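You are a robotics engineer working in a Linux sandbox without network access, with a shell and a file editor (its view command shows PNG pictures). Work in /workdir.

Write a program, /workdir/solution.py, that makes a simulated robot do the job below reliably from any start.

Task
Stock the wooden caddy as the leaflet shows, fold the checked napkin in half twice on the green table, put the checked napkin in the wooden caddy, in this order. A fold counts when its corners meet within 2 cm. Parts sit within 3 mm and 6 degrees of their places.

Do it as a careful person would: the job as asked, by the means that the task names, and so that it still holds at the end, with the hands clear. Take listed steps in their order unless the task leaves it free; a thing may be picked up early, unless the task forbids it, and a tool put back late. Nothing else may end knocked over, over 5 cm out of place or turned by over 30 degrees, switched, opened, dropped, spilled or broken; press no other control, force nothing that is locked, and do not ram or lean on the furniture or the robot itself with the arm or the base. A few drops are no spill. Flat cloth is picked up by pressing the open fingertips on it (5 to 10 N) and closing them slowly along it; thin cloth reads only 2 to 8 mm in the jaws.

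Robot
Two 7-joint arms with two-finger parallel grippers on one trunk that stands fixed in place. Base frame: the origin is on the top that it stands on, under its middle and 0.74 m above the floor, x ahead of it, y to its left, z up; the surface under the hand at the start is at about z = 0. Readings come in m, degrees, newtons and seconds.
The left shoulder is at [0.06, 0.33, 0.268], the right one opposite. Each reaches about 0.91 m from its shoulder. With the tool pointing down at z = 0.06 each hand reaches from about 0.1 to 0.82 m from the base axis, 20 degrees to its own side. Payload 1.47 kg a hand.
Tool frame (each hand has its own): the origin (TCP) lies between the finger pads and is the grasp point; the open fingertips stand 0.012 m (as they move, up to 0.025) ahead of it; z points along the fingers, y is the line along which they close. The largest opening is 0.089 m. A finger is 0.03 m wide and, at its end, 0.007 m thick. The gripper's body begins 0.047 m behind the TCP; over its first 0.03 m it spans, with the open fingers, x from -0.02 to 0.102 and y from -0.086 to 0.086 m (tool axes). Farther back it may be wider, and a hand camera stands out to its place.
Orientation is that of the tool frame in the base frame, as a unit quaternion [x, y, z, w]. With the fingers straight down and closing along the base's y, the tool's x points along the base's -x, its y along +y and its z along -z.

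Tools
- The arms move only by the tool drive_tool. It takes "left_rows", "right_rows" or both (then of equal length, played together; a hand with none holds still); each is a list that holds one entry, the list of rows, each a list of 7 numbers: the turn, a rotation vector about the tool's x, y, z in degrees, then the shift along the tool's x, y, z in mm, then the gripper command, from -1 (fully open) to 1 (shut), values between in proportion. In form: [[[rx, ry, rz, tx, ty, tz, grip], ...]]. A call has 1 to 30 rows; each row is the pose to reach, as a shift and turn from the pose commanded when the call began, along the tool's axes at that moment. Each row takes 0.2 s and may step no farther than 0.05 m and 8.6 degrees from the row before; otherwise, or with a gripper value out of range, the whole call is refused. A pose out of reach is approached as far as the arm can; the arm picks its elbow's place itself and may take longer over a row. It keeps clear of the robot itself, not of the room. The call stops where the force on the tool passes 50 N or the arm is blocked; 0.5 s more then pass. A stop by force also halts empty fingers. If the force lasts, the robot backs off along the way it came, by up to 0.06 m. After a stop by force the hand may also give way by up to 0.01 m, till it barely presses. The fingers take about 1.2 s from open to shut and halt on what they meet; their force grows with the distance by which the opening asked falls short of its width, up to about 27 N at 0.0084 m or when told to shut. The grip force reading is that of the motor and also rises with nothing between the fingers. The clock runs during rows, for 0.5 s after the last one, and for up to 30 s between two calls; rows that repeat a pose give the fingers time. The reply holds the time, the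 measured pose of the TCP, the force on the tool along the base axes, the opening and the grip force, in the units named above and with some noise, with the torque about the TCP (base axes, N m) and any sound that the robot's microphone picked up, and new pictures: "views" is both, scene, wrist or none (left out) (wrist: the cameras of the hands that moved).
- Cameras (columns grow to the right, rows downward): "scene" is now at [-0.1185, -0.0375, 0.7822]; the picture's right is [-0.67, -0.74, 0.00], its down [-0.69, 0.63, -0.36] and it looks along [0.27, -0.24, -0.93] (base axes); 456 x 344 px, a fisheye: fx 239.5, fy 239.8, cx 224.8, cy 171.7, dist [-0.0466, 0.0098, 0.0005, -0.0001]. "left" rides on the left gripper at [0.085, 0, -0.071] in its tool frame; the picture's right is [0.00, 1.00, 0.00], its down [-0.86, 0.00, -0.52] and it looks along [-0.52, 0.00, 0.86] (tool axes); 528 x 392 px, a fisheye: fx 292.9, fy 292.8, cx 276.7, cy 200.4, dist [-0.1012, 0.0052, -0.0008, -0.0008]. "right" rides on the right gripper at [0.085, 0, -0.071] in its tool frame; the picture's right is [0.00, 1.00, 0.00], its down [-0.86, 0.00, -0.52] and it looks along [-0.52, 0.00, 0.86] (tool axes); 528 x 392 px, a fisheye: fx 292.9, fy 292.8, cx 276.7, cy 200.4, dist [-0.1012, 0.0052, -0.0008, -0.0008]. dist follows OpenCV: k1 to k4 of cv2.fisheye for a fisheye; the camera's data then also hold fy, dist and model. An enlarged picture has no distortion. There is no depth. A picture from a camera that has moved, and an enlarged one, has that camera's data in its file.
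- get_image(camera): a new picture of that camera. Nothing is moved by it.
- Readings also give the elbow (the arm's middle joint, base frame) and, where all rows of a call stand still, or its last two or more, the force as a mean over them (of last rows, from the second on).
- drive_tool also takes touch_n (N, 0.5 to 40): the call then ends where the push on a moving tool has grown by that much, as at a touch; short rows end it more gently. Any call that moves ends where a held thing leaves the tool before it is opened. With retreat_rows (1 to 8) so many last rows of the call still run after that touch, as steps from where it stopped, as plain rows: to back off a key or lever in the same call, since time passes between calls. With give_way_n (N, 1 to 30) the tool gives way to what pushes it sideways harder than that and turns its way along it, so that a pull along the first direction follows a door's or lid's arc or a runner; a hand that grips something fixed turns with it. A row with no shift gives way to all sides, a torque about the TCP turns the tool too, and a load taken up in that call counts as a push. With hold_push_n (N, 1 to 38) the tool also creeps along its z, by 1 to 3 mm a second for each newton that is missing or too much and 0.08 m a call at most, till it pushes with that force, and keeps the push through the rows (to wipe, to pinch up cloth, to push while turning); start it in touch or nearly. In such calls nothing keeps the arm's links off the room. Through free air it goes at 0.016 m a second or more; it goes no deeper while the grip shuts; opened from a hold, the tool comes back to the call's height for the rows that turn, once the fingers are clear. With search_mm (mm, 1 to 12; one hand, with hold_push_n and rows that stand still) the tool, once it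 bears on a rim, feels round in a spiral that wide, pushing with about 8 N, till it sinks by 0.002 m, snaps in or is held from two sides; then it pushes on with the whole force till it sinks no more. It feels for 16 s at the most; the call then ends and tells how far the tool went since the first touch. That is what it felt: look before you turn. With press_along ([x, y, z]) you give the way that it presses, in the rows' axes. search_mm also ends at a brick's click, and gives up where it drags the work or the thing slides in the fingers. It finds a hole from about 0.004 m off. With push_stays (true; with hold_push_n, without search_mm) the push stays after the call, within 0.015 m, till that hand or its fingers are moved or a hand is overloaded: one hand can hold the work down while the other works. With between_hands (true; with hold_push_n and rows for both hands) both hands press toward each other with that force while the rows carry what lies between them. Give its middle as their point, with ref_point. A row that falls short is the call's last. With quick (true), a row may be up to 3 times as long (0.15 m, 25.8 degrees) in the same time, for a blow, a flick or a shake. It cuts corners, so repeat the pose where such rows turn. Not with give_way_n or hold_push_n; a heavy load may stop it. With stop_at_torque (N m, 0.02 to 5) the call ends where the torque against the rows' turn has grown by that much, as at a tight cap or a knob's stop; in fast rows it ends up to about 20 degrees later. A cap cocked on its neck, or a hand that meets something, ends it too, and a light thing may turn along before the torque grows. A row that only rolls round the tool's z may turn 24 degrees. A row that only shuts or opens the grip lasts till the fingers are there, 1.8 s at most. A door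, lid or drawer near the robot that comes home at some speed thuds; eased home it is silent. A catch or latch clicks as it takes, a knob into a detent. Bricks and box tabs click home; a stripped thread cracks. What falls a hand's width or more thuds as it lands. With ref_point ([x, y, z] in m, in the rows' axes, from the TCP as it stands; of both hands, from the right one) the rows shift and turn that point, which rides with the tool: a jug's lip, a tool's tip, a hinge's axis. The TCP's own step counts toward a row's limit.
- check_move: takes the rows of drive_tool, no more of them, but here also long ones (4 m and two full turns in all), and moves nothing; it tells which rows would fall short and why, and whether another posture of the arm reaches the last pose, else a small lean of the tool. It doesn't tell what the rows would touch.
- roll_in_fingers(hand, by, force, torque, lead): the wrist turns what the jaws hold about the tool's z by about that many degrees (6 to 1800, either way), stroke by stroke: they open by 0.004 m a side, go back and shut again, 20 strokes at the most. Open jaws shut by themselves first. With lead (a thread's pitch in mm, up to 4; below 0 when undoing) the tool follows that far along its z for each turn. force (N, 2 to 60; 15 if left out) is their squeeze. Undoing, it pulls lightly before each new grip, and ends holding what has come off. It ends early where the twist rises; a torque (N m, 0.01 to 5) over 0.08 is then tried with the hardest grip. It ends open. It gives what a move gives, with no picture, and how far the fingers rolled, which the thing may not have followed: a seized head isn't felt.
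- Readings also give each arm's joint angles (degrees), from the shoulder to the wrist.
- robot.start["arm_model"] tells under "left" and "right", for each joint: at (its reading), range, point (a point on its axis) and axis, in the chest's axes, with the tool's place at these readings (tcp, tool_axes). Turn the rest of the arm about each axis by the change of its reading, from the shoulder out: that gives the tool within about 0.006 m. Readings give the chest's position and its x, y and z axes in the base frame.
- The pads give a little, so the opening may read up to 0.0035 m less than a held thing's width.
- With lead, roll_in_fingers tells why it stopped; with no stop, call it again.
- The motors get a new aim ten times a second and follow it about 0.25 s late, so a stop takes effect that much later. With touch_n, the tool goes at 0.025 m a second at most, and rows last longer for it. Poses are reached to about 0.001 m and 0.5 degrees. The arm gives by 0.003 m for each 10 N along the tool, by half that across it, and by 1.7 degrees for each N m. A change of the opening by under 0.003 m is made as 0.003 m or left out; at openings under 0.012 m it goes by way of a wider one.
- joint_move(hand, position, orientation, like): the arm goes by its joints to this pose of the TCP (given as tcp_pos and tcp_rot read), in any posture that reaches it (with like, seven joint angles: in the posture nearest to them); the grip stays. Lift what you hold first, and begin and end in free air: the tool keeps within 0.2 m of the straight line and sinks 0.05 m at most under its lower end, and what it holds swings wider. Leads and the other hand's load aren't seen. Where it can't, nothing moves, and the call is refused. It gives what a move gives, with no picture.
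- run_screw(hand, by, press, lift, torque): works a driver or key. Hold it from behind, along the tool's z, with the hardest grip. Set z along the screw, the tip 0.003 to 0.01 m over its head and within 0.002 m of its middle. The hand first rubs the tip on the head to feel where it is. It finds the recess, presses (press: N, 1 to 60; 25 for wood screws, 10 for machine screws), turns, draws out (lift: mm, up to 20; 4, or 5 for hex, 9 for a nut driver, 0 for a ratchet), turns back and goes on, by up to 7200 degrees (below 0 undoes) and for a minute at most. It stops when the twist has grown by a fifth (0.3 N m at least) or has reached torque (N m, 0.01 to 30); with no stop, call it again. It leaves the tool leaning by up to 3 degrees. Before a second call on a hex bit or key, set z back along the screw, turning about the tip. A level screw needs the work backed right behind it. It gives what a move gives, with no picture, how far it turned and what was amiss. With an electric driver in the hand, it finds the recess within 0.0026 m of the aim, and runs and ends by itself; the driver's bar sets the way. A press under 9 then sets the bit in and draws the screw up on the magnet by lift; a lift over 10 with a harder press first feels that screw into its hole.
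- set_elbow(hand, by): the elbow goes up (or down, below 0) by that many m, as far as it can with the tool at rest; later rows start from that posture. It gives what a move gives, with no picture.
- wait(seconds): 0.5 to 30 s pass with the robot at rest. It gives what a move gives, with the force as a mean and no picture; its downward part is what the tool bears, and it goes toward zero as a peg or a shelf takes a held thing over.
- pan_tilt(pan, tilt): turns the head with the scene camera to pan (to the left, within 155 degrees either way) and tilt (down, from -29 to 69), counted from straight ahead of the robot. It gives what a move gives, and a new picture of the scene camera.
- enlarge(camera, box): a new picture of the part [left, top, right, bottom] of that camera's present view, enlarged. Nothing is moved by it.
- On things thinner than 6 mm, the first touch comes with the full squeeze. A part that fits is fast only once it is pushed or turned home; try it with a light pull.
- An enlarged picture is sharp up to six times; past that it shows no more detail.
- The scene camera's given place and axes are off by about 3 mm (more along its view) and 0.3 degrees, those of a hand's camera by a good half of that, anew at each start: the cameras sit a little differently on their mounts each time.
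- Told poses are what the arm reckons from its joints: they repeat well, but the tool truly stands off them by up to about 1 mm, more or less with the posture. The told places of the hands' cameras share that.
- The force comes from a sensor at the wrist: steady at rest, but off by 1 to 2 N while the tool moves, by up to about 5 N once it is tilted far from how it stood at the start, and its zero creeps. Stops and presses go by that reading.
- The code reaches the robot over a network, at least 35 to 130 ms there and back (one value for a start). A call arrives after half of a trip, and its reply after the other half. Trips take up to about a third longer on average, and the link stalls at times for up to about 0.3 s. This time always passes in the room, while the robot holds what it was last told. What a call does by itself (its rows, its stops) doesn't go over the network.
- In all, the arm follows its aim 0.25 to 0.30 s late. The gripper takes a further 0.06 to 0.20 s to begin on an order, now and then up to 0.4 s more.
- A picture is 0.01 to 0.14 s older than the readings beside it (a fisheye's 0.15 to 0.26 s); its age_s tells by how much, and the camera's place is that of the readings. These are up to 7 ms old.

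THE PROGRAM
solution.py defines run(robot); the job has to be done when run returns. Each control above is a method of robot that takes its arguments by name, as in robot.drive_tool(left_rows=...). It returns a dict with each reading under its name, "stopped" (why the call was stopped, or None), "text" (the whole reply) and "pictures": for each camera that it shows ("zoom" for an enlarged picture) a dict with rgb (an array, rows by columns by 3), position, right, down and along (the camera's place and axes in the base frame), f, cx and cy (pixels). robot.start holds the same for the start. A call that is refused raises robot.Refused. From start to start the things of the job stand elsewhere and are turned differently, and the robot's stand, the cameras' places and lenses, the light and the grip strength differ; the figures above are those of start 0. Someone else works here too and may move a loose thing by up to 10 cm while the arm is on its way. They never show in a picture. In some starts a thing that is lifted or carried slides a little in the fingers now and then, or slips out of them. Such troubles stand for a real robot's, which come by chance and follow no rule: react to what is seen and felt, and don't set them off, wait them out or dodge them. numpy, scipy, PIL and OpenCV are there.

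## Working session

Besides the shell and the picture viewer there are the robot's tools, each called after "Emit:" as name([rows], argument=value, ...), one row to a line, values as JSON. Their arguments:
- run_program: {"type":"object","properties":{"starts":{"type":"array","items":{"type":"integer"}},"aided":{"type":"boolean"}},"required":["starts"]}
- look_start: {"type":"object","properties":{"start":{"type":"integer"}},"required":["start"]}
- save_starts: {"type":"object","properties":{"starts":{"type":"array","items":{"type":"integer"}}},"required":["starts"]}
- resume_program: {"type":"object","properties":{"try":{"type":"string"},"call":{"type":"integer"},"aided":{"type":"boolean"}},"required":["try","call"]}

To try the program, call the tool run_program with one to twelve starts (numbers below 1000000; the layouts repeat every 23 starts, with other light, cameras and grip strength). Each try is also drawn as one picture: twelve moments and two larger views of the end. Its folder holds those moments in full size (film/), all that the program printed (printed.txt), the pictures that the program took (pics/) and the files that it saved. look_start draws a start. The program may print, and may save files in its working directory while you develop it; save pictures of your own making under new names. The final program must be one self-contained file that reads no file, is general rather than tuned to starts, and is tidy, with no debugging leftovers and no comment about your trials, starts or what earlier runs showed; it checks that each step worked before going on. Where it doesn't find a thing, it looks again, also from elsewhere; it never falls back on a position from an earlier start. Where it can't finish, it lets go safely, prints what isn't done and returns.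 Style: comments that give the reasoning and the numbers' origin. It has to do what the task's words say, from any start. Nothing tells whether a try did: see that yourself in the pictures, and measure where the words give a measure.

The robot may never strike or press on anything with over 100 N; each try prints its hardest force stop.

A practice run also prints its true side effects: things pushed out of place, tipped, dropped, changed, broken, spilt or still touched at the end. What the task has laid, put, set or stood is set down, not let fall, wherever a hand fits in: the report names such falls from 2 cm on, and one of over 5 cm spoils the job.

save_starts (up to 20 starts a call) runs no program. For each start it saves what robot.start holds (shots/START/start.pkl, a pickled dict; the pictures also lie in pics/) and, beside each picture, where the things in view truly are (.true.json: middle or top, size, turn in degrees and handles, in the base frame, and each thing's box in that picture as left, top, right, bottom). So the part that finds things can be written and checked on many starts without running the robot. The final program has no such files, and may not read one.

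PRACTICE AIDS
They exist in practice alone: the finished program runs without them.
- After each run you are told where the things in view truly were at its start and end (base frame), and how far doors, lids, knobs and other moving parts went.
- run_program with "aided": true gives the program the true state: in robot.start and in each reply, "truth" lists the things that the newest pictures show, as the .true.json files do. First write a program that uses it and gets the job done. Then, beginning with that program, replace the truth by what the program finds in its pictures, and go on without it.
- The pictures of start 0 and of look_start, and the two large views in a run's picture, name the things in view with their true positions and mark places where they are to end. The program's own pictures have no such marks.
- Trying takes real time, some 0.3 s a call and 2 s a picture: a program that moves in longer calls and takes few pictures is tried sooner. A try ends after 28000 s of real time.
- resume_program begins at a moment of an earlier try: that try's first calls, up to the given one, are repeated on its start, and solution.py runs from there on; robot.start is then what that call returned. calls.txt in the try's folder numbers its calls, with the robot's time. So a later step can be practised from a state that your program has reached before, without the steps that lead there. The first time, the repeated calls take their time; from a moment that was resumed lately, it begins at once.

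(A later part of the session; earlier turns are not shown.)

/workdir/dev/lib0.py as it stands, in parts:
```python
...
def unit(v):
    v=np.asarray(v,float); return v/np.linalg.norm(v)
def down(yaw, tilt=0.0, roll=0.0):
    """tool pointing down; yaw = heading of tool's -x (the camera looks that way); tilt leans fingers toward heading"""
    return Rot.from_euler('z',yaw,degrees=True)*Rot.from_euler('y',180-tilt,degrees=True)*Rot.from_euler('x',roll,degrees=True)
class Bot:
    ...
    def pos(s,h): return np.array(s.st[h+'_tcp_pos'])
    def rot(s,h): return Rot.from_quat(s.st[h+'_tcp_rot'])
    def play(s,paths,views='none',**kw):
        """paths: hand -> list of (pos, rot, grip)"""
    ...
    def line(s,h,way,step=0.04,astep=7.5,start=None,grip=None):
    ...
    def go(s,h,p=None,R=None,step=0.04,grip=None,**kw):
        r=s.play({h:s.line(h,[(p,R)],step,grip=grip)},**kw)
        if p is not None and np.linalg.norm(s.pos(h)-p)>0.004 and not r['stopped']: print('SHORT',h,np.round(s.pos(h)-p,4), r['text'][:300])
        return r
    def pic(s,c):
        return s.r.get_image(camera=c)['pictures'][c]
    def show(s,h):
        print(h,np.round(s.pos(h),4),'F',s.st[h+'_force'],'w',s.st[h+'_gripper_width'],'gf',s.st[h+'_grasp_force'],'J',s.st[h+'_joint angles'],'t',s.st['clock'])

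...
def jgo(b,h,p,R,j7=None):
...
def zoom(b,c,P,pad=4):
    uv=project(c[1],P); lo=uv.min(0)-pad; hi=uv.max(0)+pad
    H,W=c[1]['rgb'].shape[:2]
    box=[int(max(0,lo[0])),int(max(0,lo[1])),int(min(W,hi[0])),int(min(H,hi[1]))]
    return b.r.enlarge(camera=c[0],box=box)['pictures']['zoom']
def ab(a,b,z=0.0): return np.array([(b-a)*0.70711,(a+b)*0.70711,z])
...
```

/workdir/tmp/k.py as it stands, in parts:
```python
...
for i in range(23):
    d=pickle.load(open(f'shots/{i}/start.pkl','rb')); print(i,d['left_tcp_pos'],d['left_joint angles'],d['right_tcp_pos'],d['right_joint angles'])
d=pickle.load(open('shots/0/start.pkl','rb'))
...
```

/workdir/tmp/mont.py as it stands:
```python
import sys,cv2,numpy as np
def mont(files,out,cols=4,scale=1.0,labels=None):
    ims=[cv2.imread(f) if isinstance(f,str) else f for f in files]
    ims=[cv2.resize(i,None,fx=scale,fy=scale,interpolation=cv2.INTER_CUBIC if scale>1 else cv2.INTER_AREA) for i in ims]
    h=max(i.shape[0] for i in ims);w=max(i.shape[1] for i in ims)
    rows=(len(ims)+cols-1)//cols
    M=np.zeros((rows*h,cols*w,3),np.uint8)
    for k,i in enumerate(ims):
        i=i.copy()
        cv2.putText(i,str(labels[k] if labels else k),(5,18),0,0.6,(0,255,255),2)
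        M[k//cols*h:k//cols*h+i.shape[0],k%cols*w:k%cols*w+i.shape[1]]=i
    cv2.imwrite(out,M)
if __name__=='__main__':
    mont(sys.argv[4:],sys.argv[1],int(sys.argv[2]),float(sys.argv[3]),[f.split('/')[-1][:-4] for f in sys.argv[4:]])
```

Emit:
run_program(starts=[0])

```text
start 0: the program ran to its end; ended at 22 s after 23 calls; force stops 0; side effects: none; picture: runs/005_start0/film.png
truly, at the start (base frame, m): white shaker middle [0.717, -0.297, 0.048], turned 135.0 degrees; black shaker middle [0.674, -0.419, 0.048], turned 135.0 degrees; red sauce bottle middle [0.552, -0.462, 0.055], turned 135.0 degrees; green sauce bottle middle [0.729, -0.364, 0.055], turned 135.0 degrees; orange sauce bottle middle [0.607, -0.407, 0.055], turned 135.0 degrees; ranch bottle middle [0.662, -0.352, 0.055], turned 135.0 degrees; lime juice bottle middle [0.619, -0.474, 0.055], turned 135.0 degrees; checked napkin middle [0.194, 0.027, 0.014], its own corners [[0.247, 0.031, 0.001], [0.231, -0.056, 0.004], [0.12, -0.092, 0.001], [0.168, 0.155, 0.001]], 35% lying open; green table top [0.214, -0.26, 0.0], turned 135.0 degrees; wooden caddy top [0.508, -0.227, 0.006], turned 135.0 degrees; table caddy leaflet middle [0.249, -0.608, 0.133], turned 127.0 degrees; wooden caddy middle [0.486, -0.249, 0.015], turned 135.0 degrees; bottle board middle [0.654, -0.4, 0.004], turned 135.0 degrees
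truly, at the end (base frame, m): white shaker middle [0.717, -0.297, 0.048], turned 135.0 degrees; black shaker middle [0.674, -0.419, 0.048], turned 135.0 degrees; red sauce bottle middle [0.552, -0.462, 0.055], turned 135.0 degrees; green sauce bottle middle [0.729, -0.364, 0.055], turned 135.0 degrees; orange sauce bottle middle [0.607, -0.407, 0.055], turned 135.0 degrees; ranch bottle middle [0.662, -0.352, 0.055], turned 135.0 degrees; lime juice bottle middle [0.619, -0.474, 0.055], turned 135.0 degrees; checked napkin middle [0.194, 0.027, 0.014], its own corners [[0.247, 0.031, 0.001], [0.231, -0.056, 0.004], [0.12, -0.092, 0.001], [0.168, 0.155, 0.001]], 35% lying open; green table top [0.214, -0.26, 0.0], turned 135.0 degrees; wooden caddy top [0.508, -0.227, 0.006], turned 135.0 degrees; wooden caddy middle [0.486, -0.249, 0.015], turned 135.0 degrees; table caddy leaflet middle [0.249, -0.608, 0.133], turned 127.0 degrees; bottle board middle [0.654, -0.4, 0.004], turned 135.0 degrees
left [0.4499 0.2501 0.3503] F [0.0, 0.0, 0.0] w 0.0888 gf 0.0 J [12.2, -15.4, -0.5, 112.9, -0.1, 82.6, -18.4] t 3.1
right [ 0.4702 -0.4197  0.2996] F [0.1, -0.3, 0.1] w 0.0888 gf 0.1 J [7.5, 37.0, 1.3, 73.9, -40.8, 134.7, -38.4] t 9.1
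right [ 0.4025 -0.3463  0.1596] F [-0.1, -0.2, -0.1] w 0.0888 gf 0.0 J [-6.3, 1.8, -7.1, 126.7, 16.3, 79.0, 24.7] t 11.3
right [ 0.6367 -0.3813  0.2002] F [-0.2, -0.1, 0.2] w 0.0888 gf 0.0 J [-4.7, 22.3, -0.6, 92.3, 0.4, 65.5, 39.7] t 13.0
right [ 0.5016 -0.2476  0.1497] F [0.4, -0.5, 0.1] w 0.0888 gf 0.0 J [36.2, 32.6, 0.1, 103.6, -49.9, 98.1, -34.3] t 15.4
right [ 0.4696 -0.4202  0.3506] F [0.2, -0.1, -0.2] w 0.0888 gf 0.1 J [-11.8, -11.3, -0.7, 108.8, 0.1, 82.6, 32.7] t 17.6
left [0.2496 0.0295 0.2496] F [0.4, 0.4, 0.2] w 0.0888 gf 0.1 J [46.2, -12.3, 1.8, 125.7, 15.2, 80.9, 43.3] t 21.4
```

```bash
cd /workdir; python3 tmp/mont.py tmp/a.png 3 1 runs/005_start0/pics/*zoom.png
```

```text
(no output)
```

View /workdir/tmp/a.png

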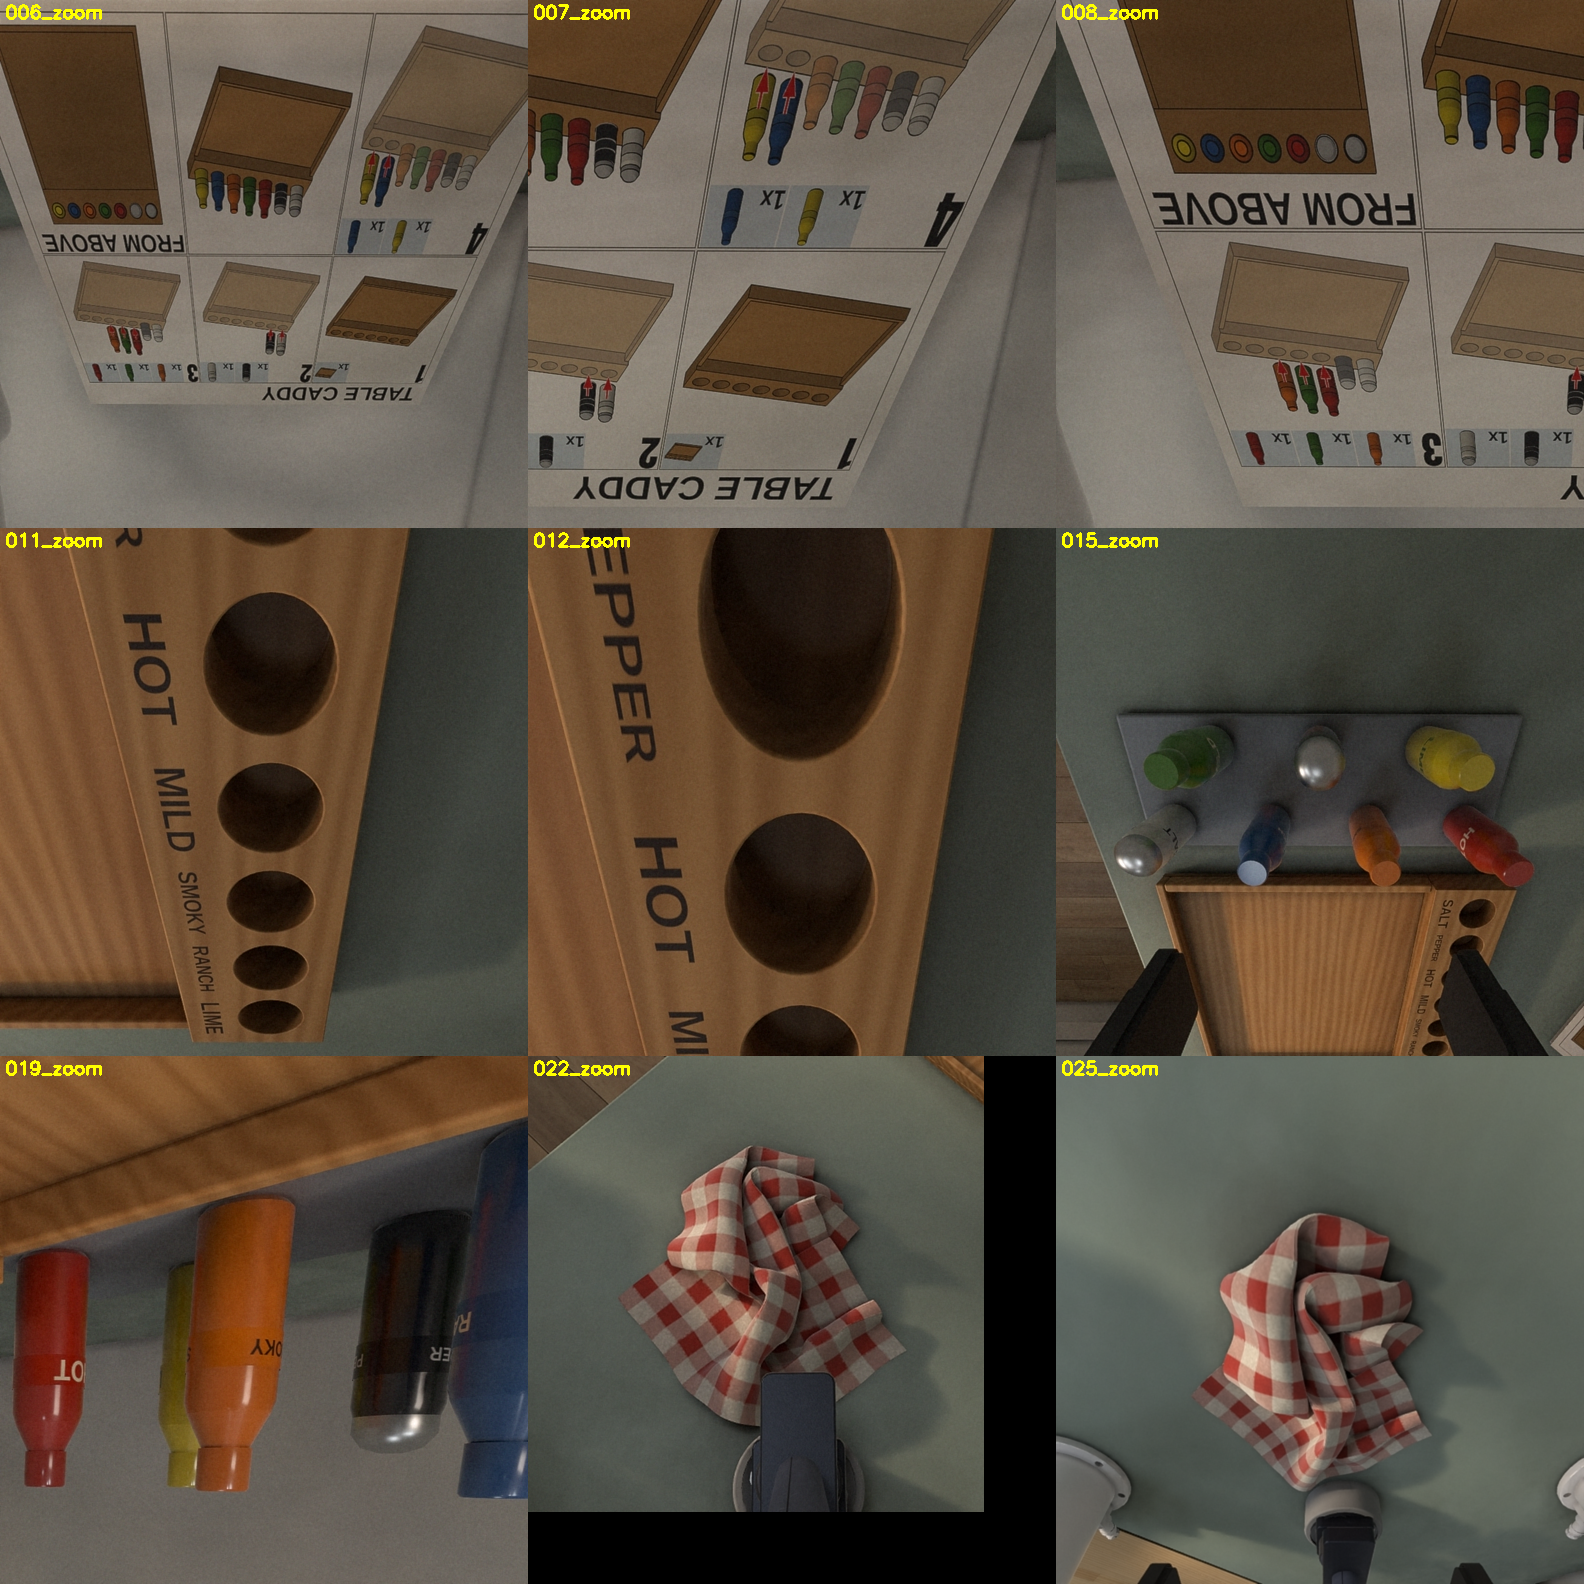

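```bash
cd /workdir; cat >> dev/lib0.py <<'E'
def gcmd(w): return float(np.clip(1-2*w/0.089,-1,1))
def truth(b,name='checked napkin',r=None):
    r=r or b.r.get_image(camera='scene')
    for t in r.get('truth',{}).get('things',[]) if isinstance(r.get('truth'),dict) else r.get('truth',[]):
        if t['name']==name: return t
def snap(b,tag='',pts=None):
    r=b.r.get_image(camera='scene'); t=truth(b,r=r)
    if t: print('TRUE',tag,t['own_corners'],'open',t['lies_open'],'top',t['top_z'])
    z=zoom(b,('scene',r['pictures']['scene']),pts or [[x,y,0] for x in (0.0,0.5) for y in(-0.25,0.25)])
    return t,z
def pinch(b,h,p,R,w=0.035,push=7,nclose=8):
    p=np.array([p[0],p[1],0.0])
    b.go(h,p+[0,0,0.08],R,grip=gcmd(w)); b.go(h,p+[0,0,0.034],R); b.show(h)
    q=(b.pos(h),b.rot(h))
    r=b.play({h:[(*q,gcmd(w))]*8},hold_push_n=push); b.show(h)
    q=(b.pos(h),b.rot(h))
    r=b.play({h:[(*q,g) for g in np.linspace(gcmd(w),1,nclose)]+[(*q,1)]*3},hold_push_n=push); b.show(h)
    print([l for l in r['text'].split('\n') if not l.startswith(('left_','right_','chest','head','clock'))])
    b.go(h,b.pos(h)+[0,0,0.03]); b.show(h)
def both(b,wl,wr,step=0.03,grip=None,**kw):
    """paired waypoints"""
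    P={'left':[], 'right':[]}; cur={h:(b.pos(h),b.rot(h)) for h in P}
    for l,r in zip(wl,wr):
        tg={'left':l,'right':r}
        tg={h:(cur[h][0] if t[0] is None else np.array(t[0],float),cur[h][1] if t[1] is None else t[1]) for h,t in tg.items()}
        n=int(max(1,*[max(np.ceil(np.linalg.norm(tg[h][0]-cur[h][0])/step),np.ceil(np.degrees((cur[h][1].inv()*tg[h][1]).magnitude())/7)) for h in P]))
        for h in P:
            d=(cur[h][1].inv()*tg[h][1]).as_rotvec()
            P[h]+=[(cur[h][0]+(tg[h][0]-cur[h][0])*k/n,cur[h][1]*Rot.from_rotvec(d*k/n),b.grip[h] if grip is None else grip) for k in range(1,n+1)]
        cur=tg
    r=b.play(P,**kw)
    for h in P:
        if np.linalg.norm(b.pos(h)-cur[h][0])>0.005: print('SHORT',h,np.round(b.pos(h)-cur[h][0],3),[l for l in r['text'].split('\n') if 'reach' in l])
    return r
E
cat > dev/e1.py <<'E'
def run(robot):
    b=Bot(robot)
    t0=time.time()
    jgo(b,'left',[0.30,0.2,0.25],down(180)); b.show('left')
    b.go('right',[0.45,-0.45,0.40])
    jgo(b,'right',[0.35,-0.2,0.3],down(180)); b.show('right')
    robot.pan_tilt(pan=0,tilt=69)
    t,z=snap(b)
    pinch(b,'left',[0.168,0.128],down(180))
    b.pic('left')
    pinch(b,'right',[0.125,-0.066],down(180))
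    b.pic('right')
    snap(b)
    both(b,[([0.22,0.13,0.15],None),([0.25,0.14,0.40],None)],[([0.2,-0.09,0.15],None),([0.25,-0.12,0.40],None)])
    b.show('left');b.show('right')
    snap(b,'up',[[x,y,z] for x in (0.1,0.4) for y in(-0.2,0.2) for z in(0,0.4)])
    b.pic('left');b.pic('right')
    for d in (0.01,0.02,0.03):
        both(b,[([0.25,0.14+d/2,0.40],None)],[([0.25,-0.12-d/2,0.40],None)]); b.show('left');b.show('right')
    snap(b,'up',[[x,y,z] for x in (0.1,0.4) for y in(-0.2,0.2) for z in(0,0.4)])
E
cat dev/lib0.py dev/e1.py > solution.py
```

```text
(no output)
```

Emit:
run_program(starts=[0], aided=true)

```text
start 0: the program ran to its end; ended at 43 s after 30 calls; force stops 0; side effects: napkin is still touched; picture: runs/006_start0/film.png
truly, at the start (base frame, m): white shaker middle [0.717, -0.297, 0.048], turned 135.0 degrees; black shaker middle [0.674, -0.419, 0.048], turned 135.0 degrees; red sauce bottle middle [0.552, -0.462, 0.055], turned 135.0 degrees; green sauce bottle middle [0.729, -0.364, 0.055], turned 135.0 degrees; orange sauce bottle middle [0.607, -0.407, 0.055], turned 135.0 degrees; ranch bottle middle [0.662, -0.352, 0.055], turned 135.0 degrees; lime juice bottle middle [0.619, -0.474, 0.055], turned 135.0 degrees; checked napkin middle [0.194, 0.027, 0.014], its own corners [[0.247, 0.031, 0.001], [0.231, -0.056, 0.004], [0.12, -0.092, 0.001], [0.168, 0.155, 0.001]], 35% lying open; green table top [0.214, -0.26, 0.0], turned 135.0 degrees; wooden caddy top [0.508, -0.227, 0.006], turned 135.0 degrees; table caddy leaflet middle [0.249, -0.608, 0.133], turned 127.0 degrees; wooden caddy middle [0.486, -0.249, 0.015], turned 135.0 degrees; bottle board middle [0.654, -0.4, 0.004], turned 135.0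 degrees
truly, at the end (base frame, m): black shaker middle [0.674, -0.419, 0.048], turned 135.0 degrees; red sauce bottle middle [0.552, -0.462, 0.055], turned 135.0 degrees; orange sauce bottle middle [0.607, -0.407, 0.055], turned 135.0 degrees; ranch bottle middle [0.662, -0.352, 0.055], turned 135.0 degrees; lime juice bottle middle [0.619, -0.474, 0.055], turned 135.0 degrees; checked napkin middle [0.24, 0.149, 0.171], its own corners [[0.276, 0.222, 0.106], [0.195, 0.041, 0.001], [0.251, 0.17, 0.102], [0.249, 0.162, 0.364]], 19% lying open; green table top [0.214, -0.26, 0.0], turned 135.0 degrees; wooden caddy top [0.508, -0.227, 0.006], turned 135.0 degrees
.1] t 15.5
left [0.1686 0.126  0.0258] F [0.5, -0.3, 2.4] w 0.0021 gf 26.7 J [43.6, -19.8, 26.4, 176.4, 22.2, 22.8, 48.0] t 20.4
["left joints allow a turn about the tool's z of: [280.0, -50.0]"]
SHORT left [-0.0011  0.0022 -0.0034] clock: 21.2
left_tcp_pos: [0.1675, 0.1282, 0.0524]
left_tcp_rot: [1.0, 0.0, 0.002, -0.001]
left_force: [0.3, 0.4, -0.2]
left_wrist_torque: [-0.07, 0.05, 0.0]
left_gripper_width: 0.0021
left_grasp_force: 26.6
left_joint angles: [44.7, -29.8, 25.0, 176.2, 22.1, 33.2, 47.9]
left_elbow: [-0.03, 0.3881, 
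left [0.1675 0.1282 0.0524] F [0.3, 0.4, -0.2] w 0.0021 gf 26.6 J [44.7, -29.8, 25.0, 176.2, 22.1, 33.2, 47.9] t 21.2
right [ 0.1241 -0.0643  0.0342] F [0.0, -0.5, 0.0] w 0.0348 gf 0.1 J [40.2, -14.8, 42.5, 167.8, 24.5, 25.3, 59.2] t 24.8
right [ 0.1252 -0.0636  0.0262] F [-0.9, -1.3, 6.2] w 0.0348 gf 0.2 J [38.6, -12.0, 43.6, 167.9, 22.8, 22.4, 60.3] t 27.0
right [ 0.125  -0.0638  0.026 ] F [-1.0, -2.5, 13.5] w 0.0 gf 4.9 J [38.7, -12.1, 43.8, 168.1, 22.8, 22.0, 60.5] t 35.8
["right joints allow a turn about the tool's z of: [130.0, -250.0]"]
right [ 0.125  -0.0654  0.0547] F [0.0, -0.5, -0.1] w 0.0 gf 5.1 J [42.5, -21.4, 40.4, 167.5, 26.7, 31.7, 57.5] t 36.5
TRUE  [[0.247, 0.031, 0.001], [0.23, -0.056, 0.003], [0.106, -0.092, 0.001], [0.168, 0.134, 0.018]] open 0.37 top 0.046
left [0.2502 0.1415 0.4001] F [-0.1, 0.2, -0.3] w 0.0021 gf 26.5 J [31.3, -38.9, 8.0, 121.7, 4.9, 96.7, 38.1] t 40.2
right [ 0.2515 -0.1189  0.3999] F [-0.2, -0.4, 0.0] w 0.0 gf 5.2 J [28.3, -36.2, 12.0, 119.6, 7.1, 95.9, 38.7] t 40.2
TRUE up [[0.283, 0.21, 0.106], [0.196, 0.041, 0.001], [0.256, 0.192, 0.107], [0.249, 0.148, 0.365]] open 0.19 top 0.386
left [0.2499 0.1447 0.3996] F [-0.1, 0.2, -0.5] w 0.0021 gf 26.7 J [31.3, -39.3, 7.7, 122.0, 4.8, 96.8, 37.8] t 41.2
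right [ 0.2498 -0.1249  0.3993] F [0.0, -0.1, 0.3] w 0.0 gf 5.1 J [28.3, -37.2, 11.5, 120.4, 7.0, 96.1, 38.2] t 41.2
left [0.2498 0.1502 0.4005] F [0.0, 0.1, -0.3] w 0.0021 gf 26.4 J [31.2, -39.9, 7.2, 122.3, 4.5, 97.2, 37.3] t 42.0
right [ 0.2497 -0.1298  0.4005] F [0.1, -0.4, 0.2] w 0.0 gf 5.2 J [28.2, -37.8, 11.0, 120.6, 6.8, 96.5, 37.6] t 42.0
left [0.2498 0.1553 0.3996] F [0.1, 0.2, -0.1] w 0.0021 gf 26.7 J [31.1, -40.6, 6.7, 122.8, 4.3, 97.3, 36.7] t 42.7
right [ 0.2497 -0.1353  0.4004] F [-0.1, -0.1, -0.1] w 0.0 gf 5.7 J [28.2, -38.4, 10.4, 121.0, 6.6, 96.8, 37.0] t 42.7
TRUE up [[0.274, 0.218, 0.105], [0.195, 0.041, 0.001], [0.25, 0.168, 0.102], [0.249, 0.162, 0.364]] open 0.19 top 0.385
```

```bash
cd /workdir; head -8 runs/006_start0/printed.txt|cut -c1-200; python3 tmp/mont.py tmp/a.png 4 0.9 $(ls runs/006_start0/pics/*{zoom,left,right}.png | grep -v 000_)
```

```text
left [0.2998 0.1998 0.25  ] F [0.0, -0.1, 0.0] w 0.0888 gf 0.0 J [27.2, -41.1, 0.8, 148.2, 0.8, 73.0, 27.6] t 4.2
right [ 0.3499 -0.2003  0.2998] F [0.3, -0.2, 0.0] w 0.0888 gf 0.0 J [23.0, -31.7, 0.8, 134.1, 0.5, 77.6, 23.6] t 8.9
TRUE  [[0.247, 0.031, 0.001], [0.231, -0.056, 0.004], [0.12, -0.092, 0.001], [0.168, 0.155, 0.001]] open 0.35 top 0.052
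left [0.168  0.1273 0.0343] F [-0.4, 0.3, -0.3] w 0.0348 gf 0.1 J [44.1, -23.1, 25.6, 176.4, 22.4, 26.4, 47.9] t 13.3
left [0.1685 0.126  0.0257] F [0.1, -0.5, 2.5] w 0.0351 gf 0.1 J [43.6, -19.7, 26.4, 176.4, 22.3, 22.7, 48.1] t 15.5
left [0.1686 0.126  0.0258] F [0.5, -0.3, 2.4] w 0.0021 gf 26.7 J [43.6, -19.8, 26.4, 176.4, 22.2, 22.8, 48.0] t 20.4
["left joints allow a turn about the tool's z of: [280.0, -50.0]"]
SHORT left [-0.0011  0.0022 -0.0034] clock: 21.2
```

View /workdir/tmp/a.png

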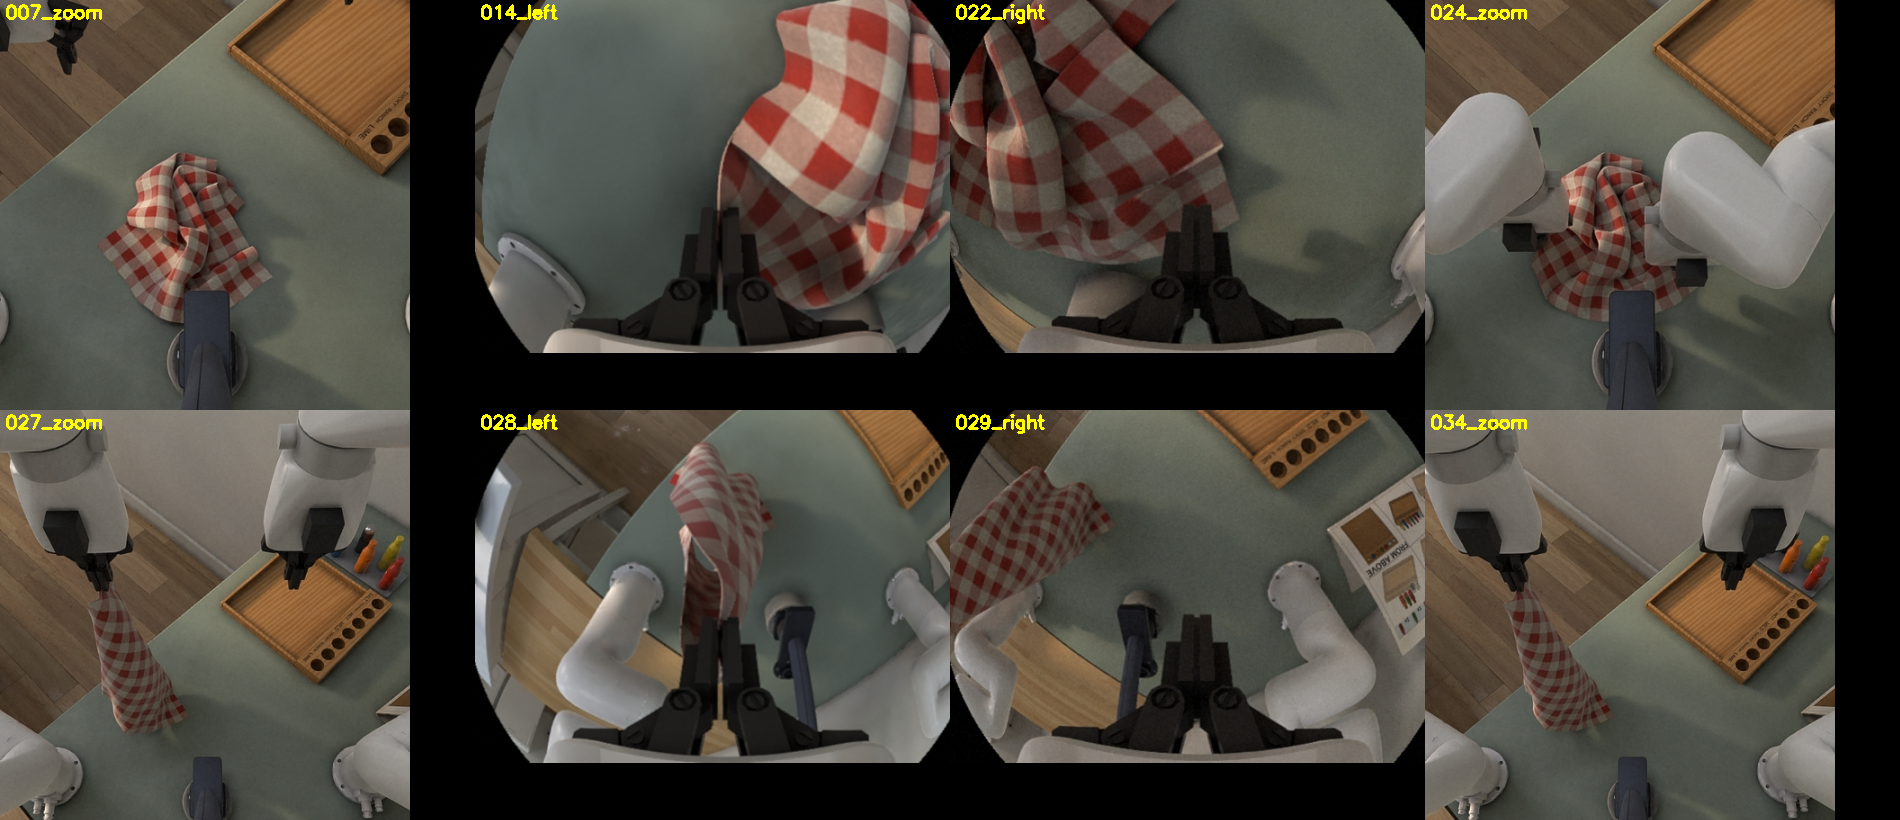

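```bash
cd /workdir; python3 - <<'E'
s=open('dev/lib0.py').read()
i=s.index('def pinch');j=s.index('def both')
s=s[:i]+'''def st(b,h): return f"{h} {np.round(b.pos(h),4)} F{b.st[h+'_force']} w {b.st[h+'_gripper_width']} gf {b.st[h+'_grasp_force']} t {b.st['clock']}"
def pinch(b,h,p,R,w=0.05,push=7,nclose=8,lift=0.03,z0=0.03,v=False):
    p=np.array([p[0],p[1],0.0])
    b.play({h:b.line(h,[(p+[0,0,0.08],R),(p+[0,0,z0+0.01],R),(p+[0,0,z0],R)],grip=gcmd(w))})
    q=(b.pos(h),b.rot(h))
    r=b.play({h:[(*q,gcmd(w))]*8},hold_push_n=push)
    if v: print('  pressed',st(b,h))
    q=(b.pos(h),b.rot(h))
    r=b.play({h:[(*q,g) for g in np.linspace(gcmd(w),1,nclose)]+[(*q,1)]*2},hold_push_n=push)
    if v: print('  closed',st(b,h))
    if lift: b.go(h,b.pos(h)+[0,0,lift])
    print('pinch',st(b,h))
    return b.st[h+'_gripper_width']>0.0008
'''+s[j:]
s=s.replace(">0.004 and not r['stopped']: print('SHORT',h,np.round(s.pos(h)-p,4), r['text'][:300])",">0.005 and not r['stopped']: print('SHORT',h,np.round(s.pos(h)-p,4), [l for l in r['text'].split('\\n') if 'reach' in l])")
open('dev/lib0.py','w').write(s)
E
cat > dev/e1.py <<'E'
def run(robot):
    b=Bot(robot)
    jgo(b,'left',[0.30,0.2,0.25],down(180))
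    b.go('right',[0.45,-0.45,0.40])
    jgo(b,'right',[0.35,-0.2,0.3],down(180))
    robot.pan_tilt(pan=0,tilt=69)
    pinch(b,'left',[0.168,0.118],down(180),v=True)
    pinch(b,'right',[0.127,-0.055],down(180),v=True)
    b.pic('right')
    both(b,[([0.22,0.12,0.15],None),([0.25,0.12,0.38],None)],[([0.2,-0.09,0.15],None),([0.25,-0.12,0.38],None)])
    for d in (0.01,0.02,0.03,0.04,0.05,0.06):
        both(b,[([0.25,0.12+d/2,0.38],None)],[([0.25,-0.12-d/2,0.38],None)]); print(st(b,'left'),st(b,'right'))
        if b.st['right_force'][1]-b.st['left_force'][1]>1.5: break
    snap(b,'up',[[x,y,z] for x in (0.1,0.4) for y in(-0.2,0.2) for z in(0,0.4)])
    b.pic('left');b.pic('right')
    D=0.24+d-0.005
    def pr(bb,z,yaw=225): return (ab(-0.2+D/2,bb,z),down(yaw)),(ab(-0.2-D/2,bb,z),down(yaw))
    W=[pr(0.34,0.38),pr(0.36,0.32),pr(0.3,0.25),pr(0.15,0.1),pr(0.07,0.035)]
    both(b,[w[0] for w in W],[w[1] for w in W])
    b.show('left');b.show('right')
    both(b,[(None,None)]*5,[(None,None)]*5,grip=gcmd(0.05))
    both(b,[(b.pos('left')+[0,0,0.1],None),([0.35,0.3,0.3],None)],[(b.pos('right')+[0,0,0.1],None),([0.42,-0.35,0.3],None)])
    snap(b,'laid')
E
cat dev/lib0.py dev/e1.py > solution.py
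cat > tmp/v.sh <<'E'
#!/bin/bash
# usage: v.sh cols scale glob
d=$(ls -d runs/*/ | sort | tail -1); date
python3 tmp/mont.py tmp/a.png ${1:-4} ${2:-0.8} $(ls $d/pics/*.png | grep -E "${3:-zoom|left|right}" | grep -v /000_)
E
chmod +x tmp/v.sh
```

```text
(no output)
```

Emit:
run_program(starts=[0], aided=true)

```text
start 0: the program ran to its end; ended at 51 s after 26 calls; force stops 0; side effects: none; picture: runs/007_start0/film.png
truly, at the start (base frame, m): white shaker middle [0.717, -0.297, 0.048], turned 135.0 degrees; black shaker middle [0.674, -0.419, 0.048], turned 135.0 degrees; red sauce bottle middle [0.552, -0.462, 0.055], turned 135.0 degrees; green sauce bottle middle [0.729, -0.364, 0.055], turned 135.0 degrees; orange sauce bottle middle [0.607, -0.407, 0.055], turned 135.0 degrees; ranch bottle middle [0.662, -0.352, 0.055], turned 135.0 degrees; lime juice bottle middle [0.619, -0.474, 0.055], turned 135.0 degrees; checked napkin middle [0.194, 0.027, 0.014], its own corners [[0.247, 0.031, 0.001], [0.231, -0.056, 0.004], [0.12, -0.092, 0.001], [0.168, 0.155, 0.001]], 35% lying open; green table top [0.214, -0.26, 0.0], turned 135.0 degrees; wooden caddy top [0.508, -0.227, 0.006], turned 135.0 degrees; table caddy leaflet middle [0.249, -0.608, 0.133], turned 127.0 degrees; wooden caddy middle [0.486, -0.249, 0.015], turned 135.0 degrees; bottle board middle [0.654, -0.4, 0.004], turned 135.0 degrees
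truly, at the end (base frame, m): white shaker middle [0.717, -0.297, 0.048], turned 135.0 degrees; black shaker middle [0.674, -0.419, 0.048], turned 135.0 degrees; red sauce bottle middle [0.552, -0.462, 0.055], turned 135.0 degrees; green sauce bottle middle [0.729, -0.364, 0.055], turned 135.0 degrees; orange sauce bottle middle [0.607, -0.407, 0.055], turned 135.0 degrees; ranch bottle middle [0.662, -0.352, 0.055], turned 135.0 degrees; lime juice bottle middle [0.619, -0.474, 0.055], turned 135.0 degrees; checked napkin middle [0.267, -0.022, 0.002], its own corners [[0.293, 0.205, 0.012], [0.485, -0.044, 0.016], [0.295, -0.177, 0.001], [0.057, 0.011, 0.001]], 88% lying open; green table top [0.214, -0.26, 0.0], turned 135.0 degrees; wooden caddy top [0.508, -0.227, 0.006], turned 135.0 degrees; wooden caddy middle [0.486, -0.249, 0.015], turned 135.0 degrees; table caddy leaflet middle [0.249, -0.608, 0.133], turned 127.0 degrees; bottle board middle [0.654, -0.4, 0.004], turned 135.0 degrees; soup bowl middle [0.368, 0.679, 0.194], turned -135.0 degrees
  pressed left [0.1677 0.1171 0.0239] F[0.8, 0.3, 4.5] w 0.0504 gf 0.8 t 14.6
  closed left [0.1672 0.1172 0.0259] F[-0.4, -0.4, 5.1] w 0.0021 gf 24.7 t 19.0
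pinch left [0.167  0.1182 0.0536] F[0.2, -0.1, 0.0] w 0.0021 gf 25.0 t 19.7
  pressed right [ 0.1269 -0.0536  0.0244] F[-1.0, -2.0, 7.6] w 0.0504 gf 1.0 t 24.7
  closed right [ 0.127  -0.0527  0.0266] F[0.7, 0.1, 7.4] w 0.0024 gf 25.5 t 29.2
pinch right [ 0.1273 -0.0546  0.0541] F[0.3, -0.1, 0.2] w 0.0024 gf 25.1 t 30.0
left [0.2503 0.125  0.3797] F[0.1, 0.0, -0.2] w 0.0021 gf 24.6 t 34.0 right [ 0.2502 -0.1243  0.3802] F[0.2, -0.4, 0.0] w 0.0024 gf 25.5 t 34.0
left [0.2501 0.1295 0.3796] F[0.1, -0.8, -0.2] w 0.0021 gf 24.7 t 34.8 right [ 0.2492 -0.13    0.3791] F[-0.1, 0.5, -0.5] w 0.0024 gf 24.9 t 34.8
left [0.2501 0.1341 0.3798] F[0.5, -5.0, -0.1] w 0.0021 gf 24.6 t 35.5 right [ 0.2496 -0.1332  0.3807] F[-0.1, 4.8, -0.2] w 0.0024 gf 25.4 t 35.5
TRUE up [[0.308, 0.137, 0.096], [0.315, -0.176, 0.131], [0.247, -0.138, 0.326], [0.257, 0.149, 0.343]] open 0.22 top 0.373
left [0.0972 0.0035 0.0369] F [3.4, -2.8, 0.1] w 0.0021 gf 24.4 J [16.0, -6.2, 70.2, 157.4, 13.2, 25.5, 119.4] t 42.0
right [ 0.2849 -0.1868  0.0353] F [-3.0, 2.8, 1.0] w 0.0024 gf 25.2 J [27.2, -13.5, 6.4, 169.8, 3.1, 23.8, -14.4] t 42.0
SHORT left [ 0.003 -0.004 -0.002] []
TRUE laid [[0.293, 0.205, 0.012], [0.485, -0.044, 0.016], [0.295, -0.177, 0.001], [0.057, 0.011, 0.001]] open 0.88 top 0.021
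```

```bash
cd /workdir; tmp/v.sh 3 1
```

```text
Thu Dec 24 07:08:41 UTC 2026
```

View /workdir/tmp/a.png

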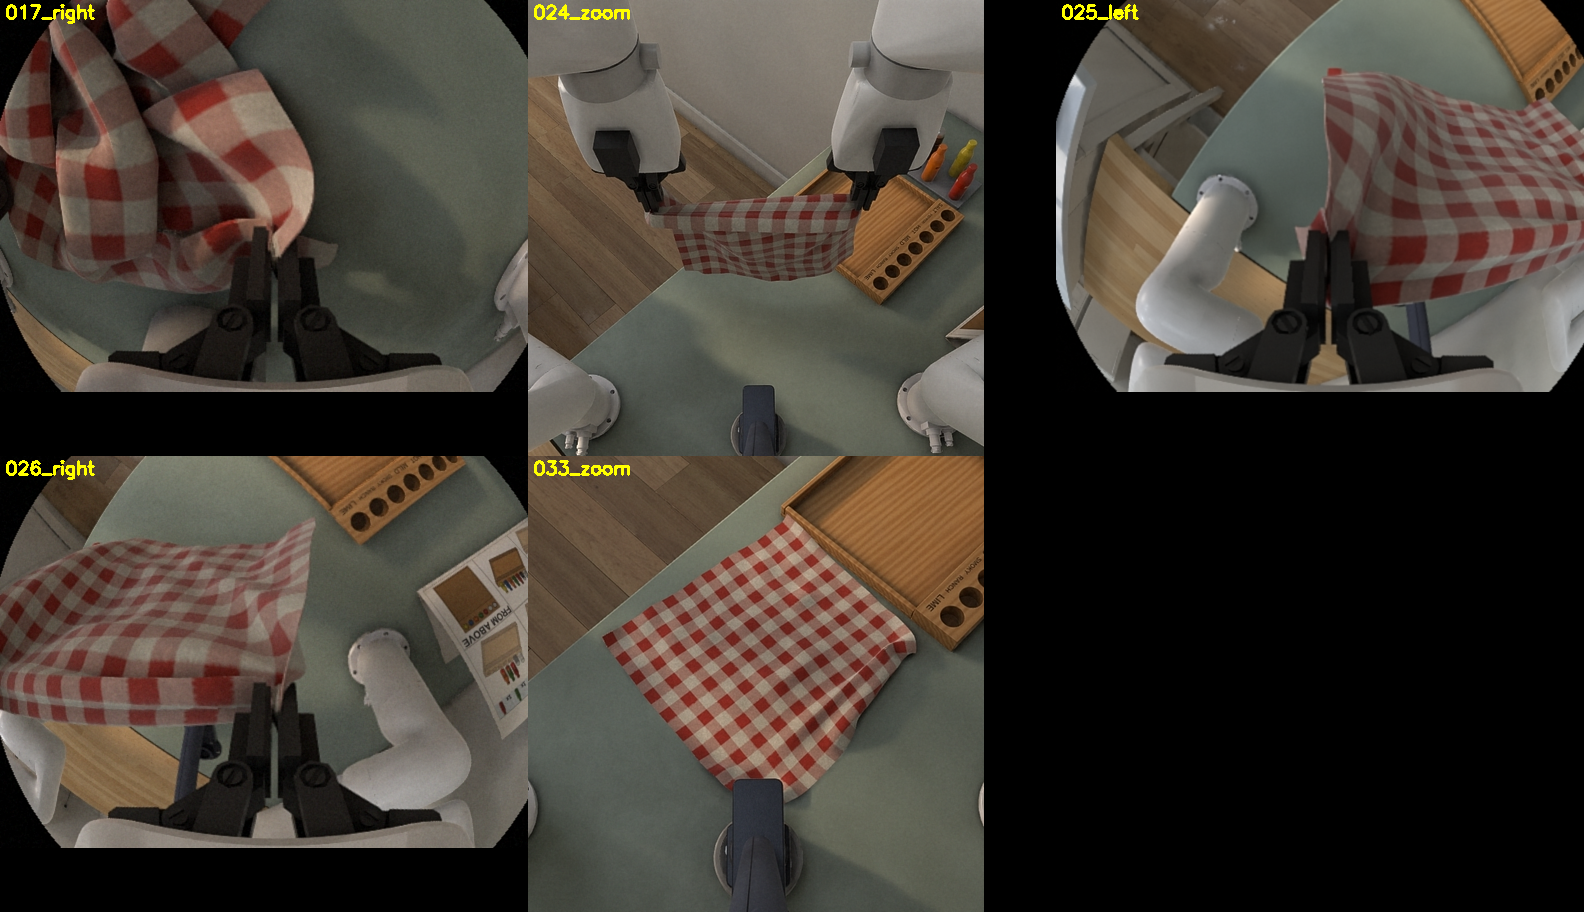

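```bash
cd /workdir; python3 - <<'E'
import pickle
T={tuple(pickle.load(open(f'shots/{i}/start.pkl','rb'))['left_tcp_pos']):i for i in range(23)}
open('dev/lib0.py','a').write('IDX='+repr(T)+'''
def idx(robot):
    p=np.array(robot.start['left_tcp_pos']); return min((np.linalg.norm(p-k),v) for k,v in IDX.items())[1]
def dirv(a): return np.array([np.cos(np.radians(a)),np.sin(np.radians(a)),0])
def stretch(b,lim=1.5,maxd=0.1):
    for k in range(int(maxd/0.008)):
        u=unit(b.pos('left')-b.pos('right'))
        f=(np.array(b.st['right_force'])-b.st['left_force'])@u/2
        if f>lim/2: break
        both(b,[(b.pos('left')+u*0.004,None)],[(b.pos('right')-u*0.004,None)])
    D=np.linalg.norm(b.pos('left')-b.pos('right')); print('stretched',round(D,4),round(f,1)); return D-0.002*f
''')
E
cat > dev/e1.py <<'E'
def run(robot):
    b=Bot(robot); i=idx(robot)
    w,d=[(0.05,0.025),(0.05,0.015),(0.04,0.02),(0.06,0.02)][i%4]; print('w,d',w,d)
    jgo(b,'left',[0.30,0.2,0.25],down(180))
    b.go('right',[0.45,-0.45,0.40])
    jgo(b,'right',[0.35,-0.2,0.3],down(180))
    robot.pan_tilt(pan=0,tilt=69)
    ok=pinch(b,'left',np.array([0.168,0.155,0])+d*dirv(-86),down(184),w=w)
    b.pic('left')
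    ok&=pinch(b,'right',np.array([0.12,-0.092,0])+d*dirv(80),down(170),w=w)
    b.pic('right')
    if not ok: return
    both(b,[([0.22,0.12,0.15],down(180)),([0.25,0.135,0.40],None)],[([0.2,-0.09,0.15],down(180)),([0.25,-0.135,0.40],None)])
    D=stretch(b)-0.004
    snap(b,'up',[[x,y,z] for x in (0.1,0.4) for y in(-0.2,0.2) for z in(0,0.4)])
    def pr(bb,z,yaw=225): return (ab(-0.19+D/2,bb,z),down(yaw)),(ab(-0.19-D/2,bb,z),down(yaw))
    W=[pr(0.33,0.40),pr(0.33,0.33),pr(0.26,0.24),pr(0.12,0.08),pr(0.075,0.035)]
    both(b,[w[0] for w in W],[w[1] for w in W])
    both(b,[(None,None)]*3,[(None,None)]*3,grip=gcmd(0.05))
    both(b,[(b.pos('left')+[0,0,0.1],None),([0.35,0.3,0.3],None)],[(b.pos('right')+[0,0,0.1],None),([0.42,-0.35,0.3],None)])
    snap(b,'laid')
E
cat dev/lib0.py dev/e1.py > solution.py
cat > tmp/v.sh <<'E'
#!/bin/bash
# usage: v.sh cols scale regex nruns
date
python3 tmp/mont.py tmp/a.png ${1:-4} ${2:-0.8} $(for d in $(ls -d runs/*/ | sort | tail -${4:-1}); do ls $d/pics/*.png | grep -E "${3:-zoom|left|right}" | grep -v /000_; done)
E

```

```text
(no output)
```

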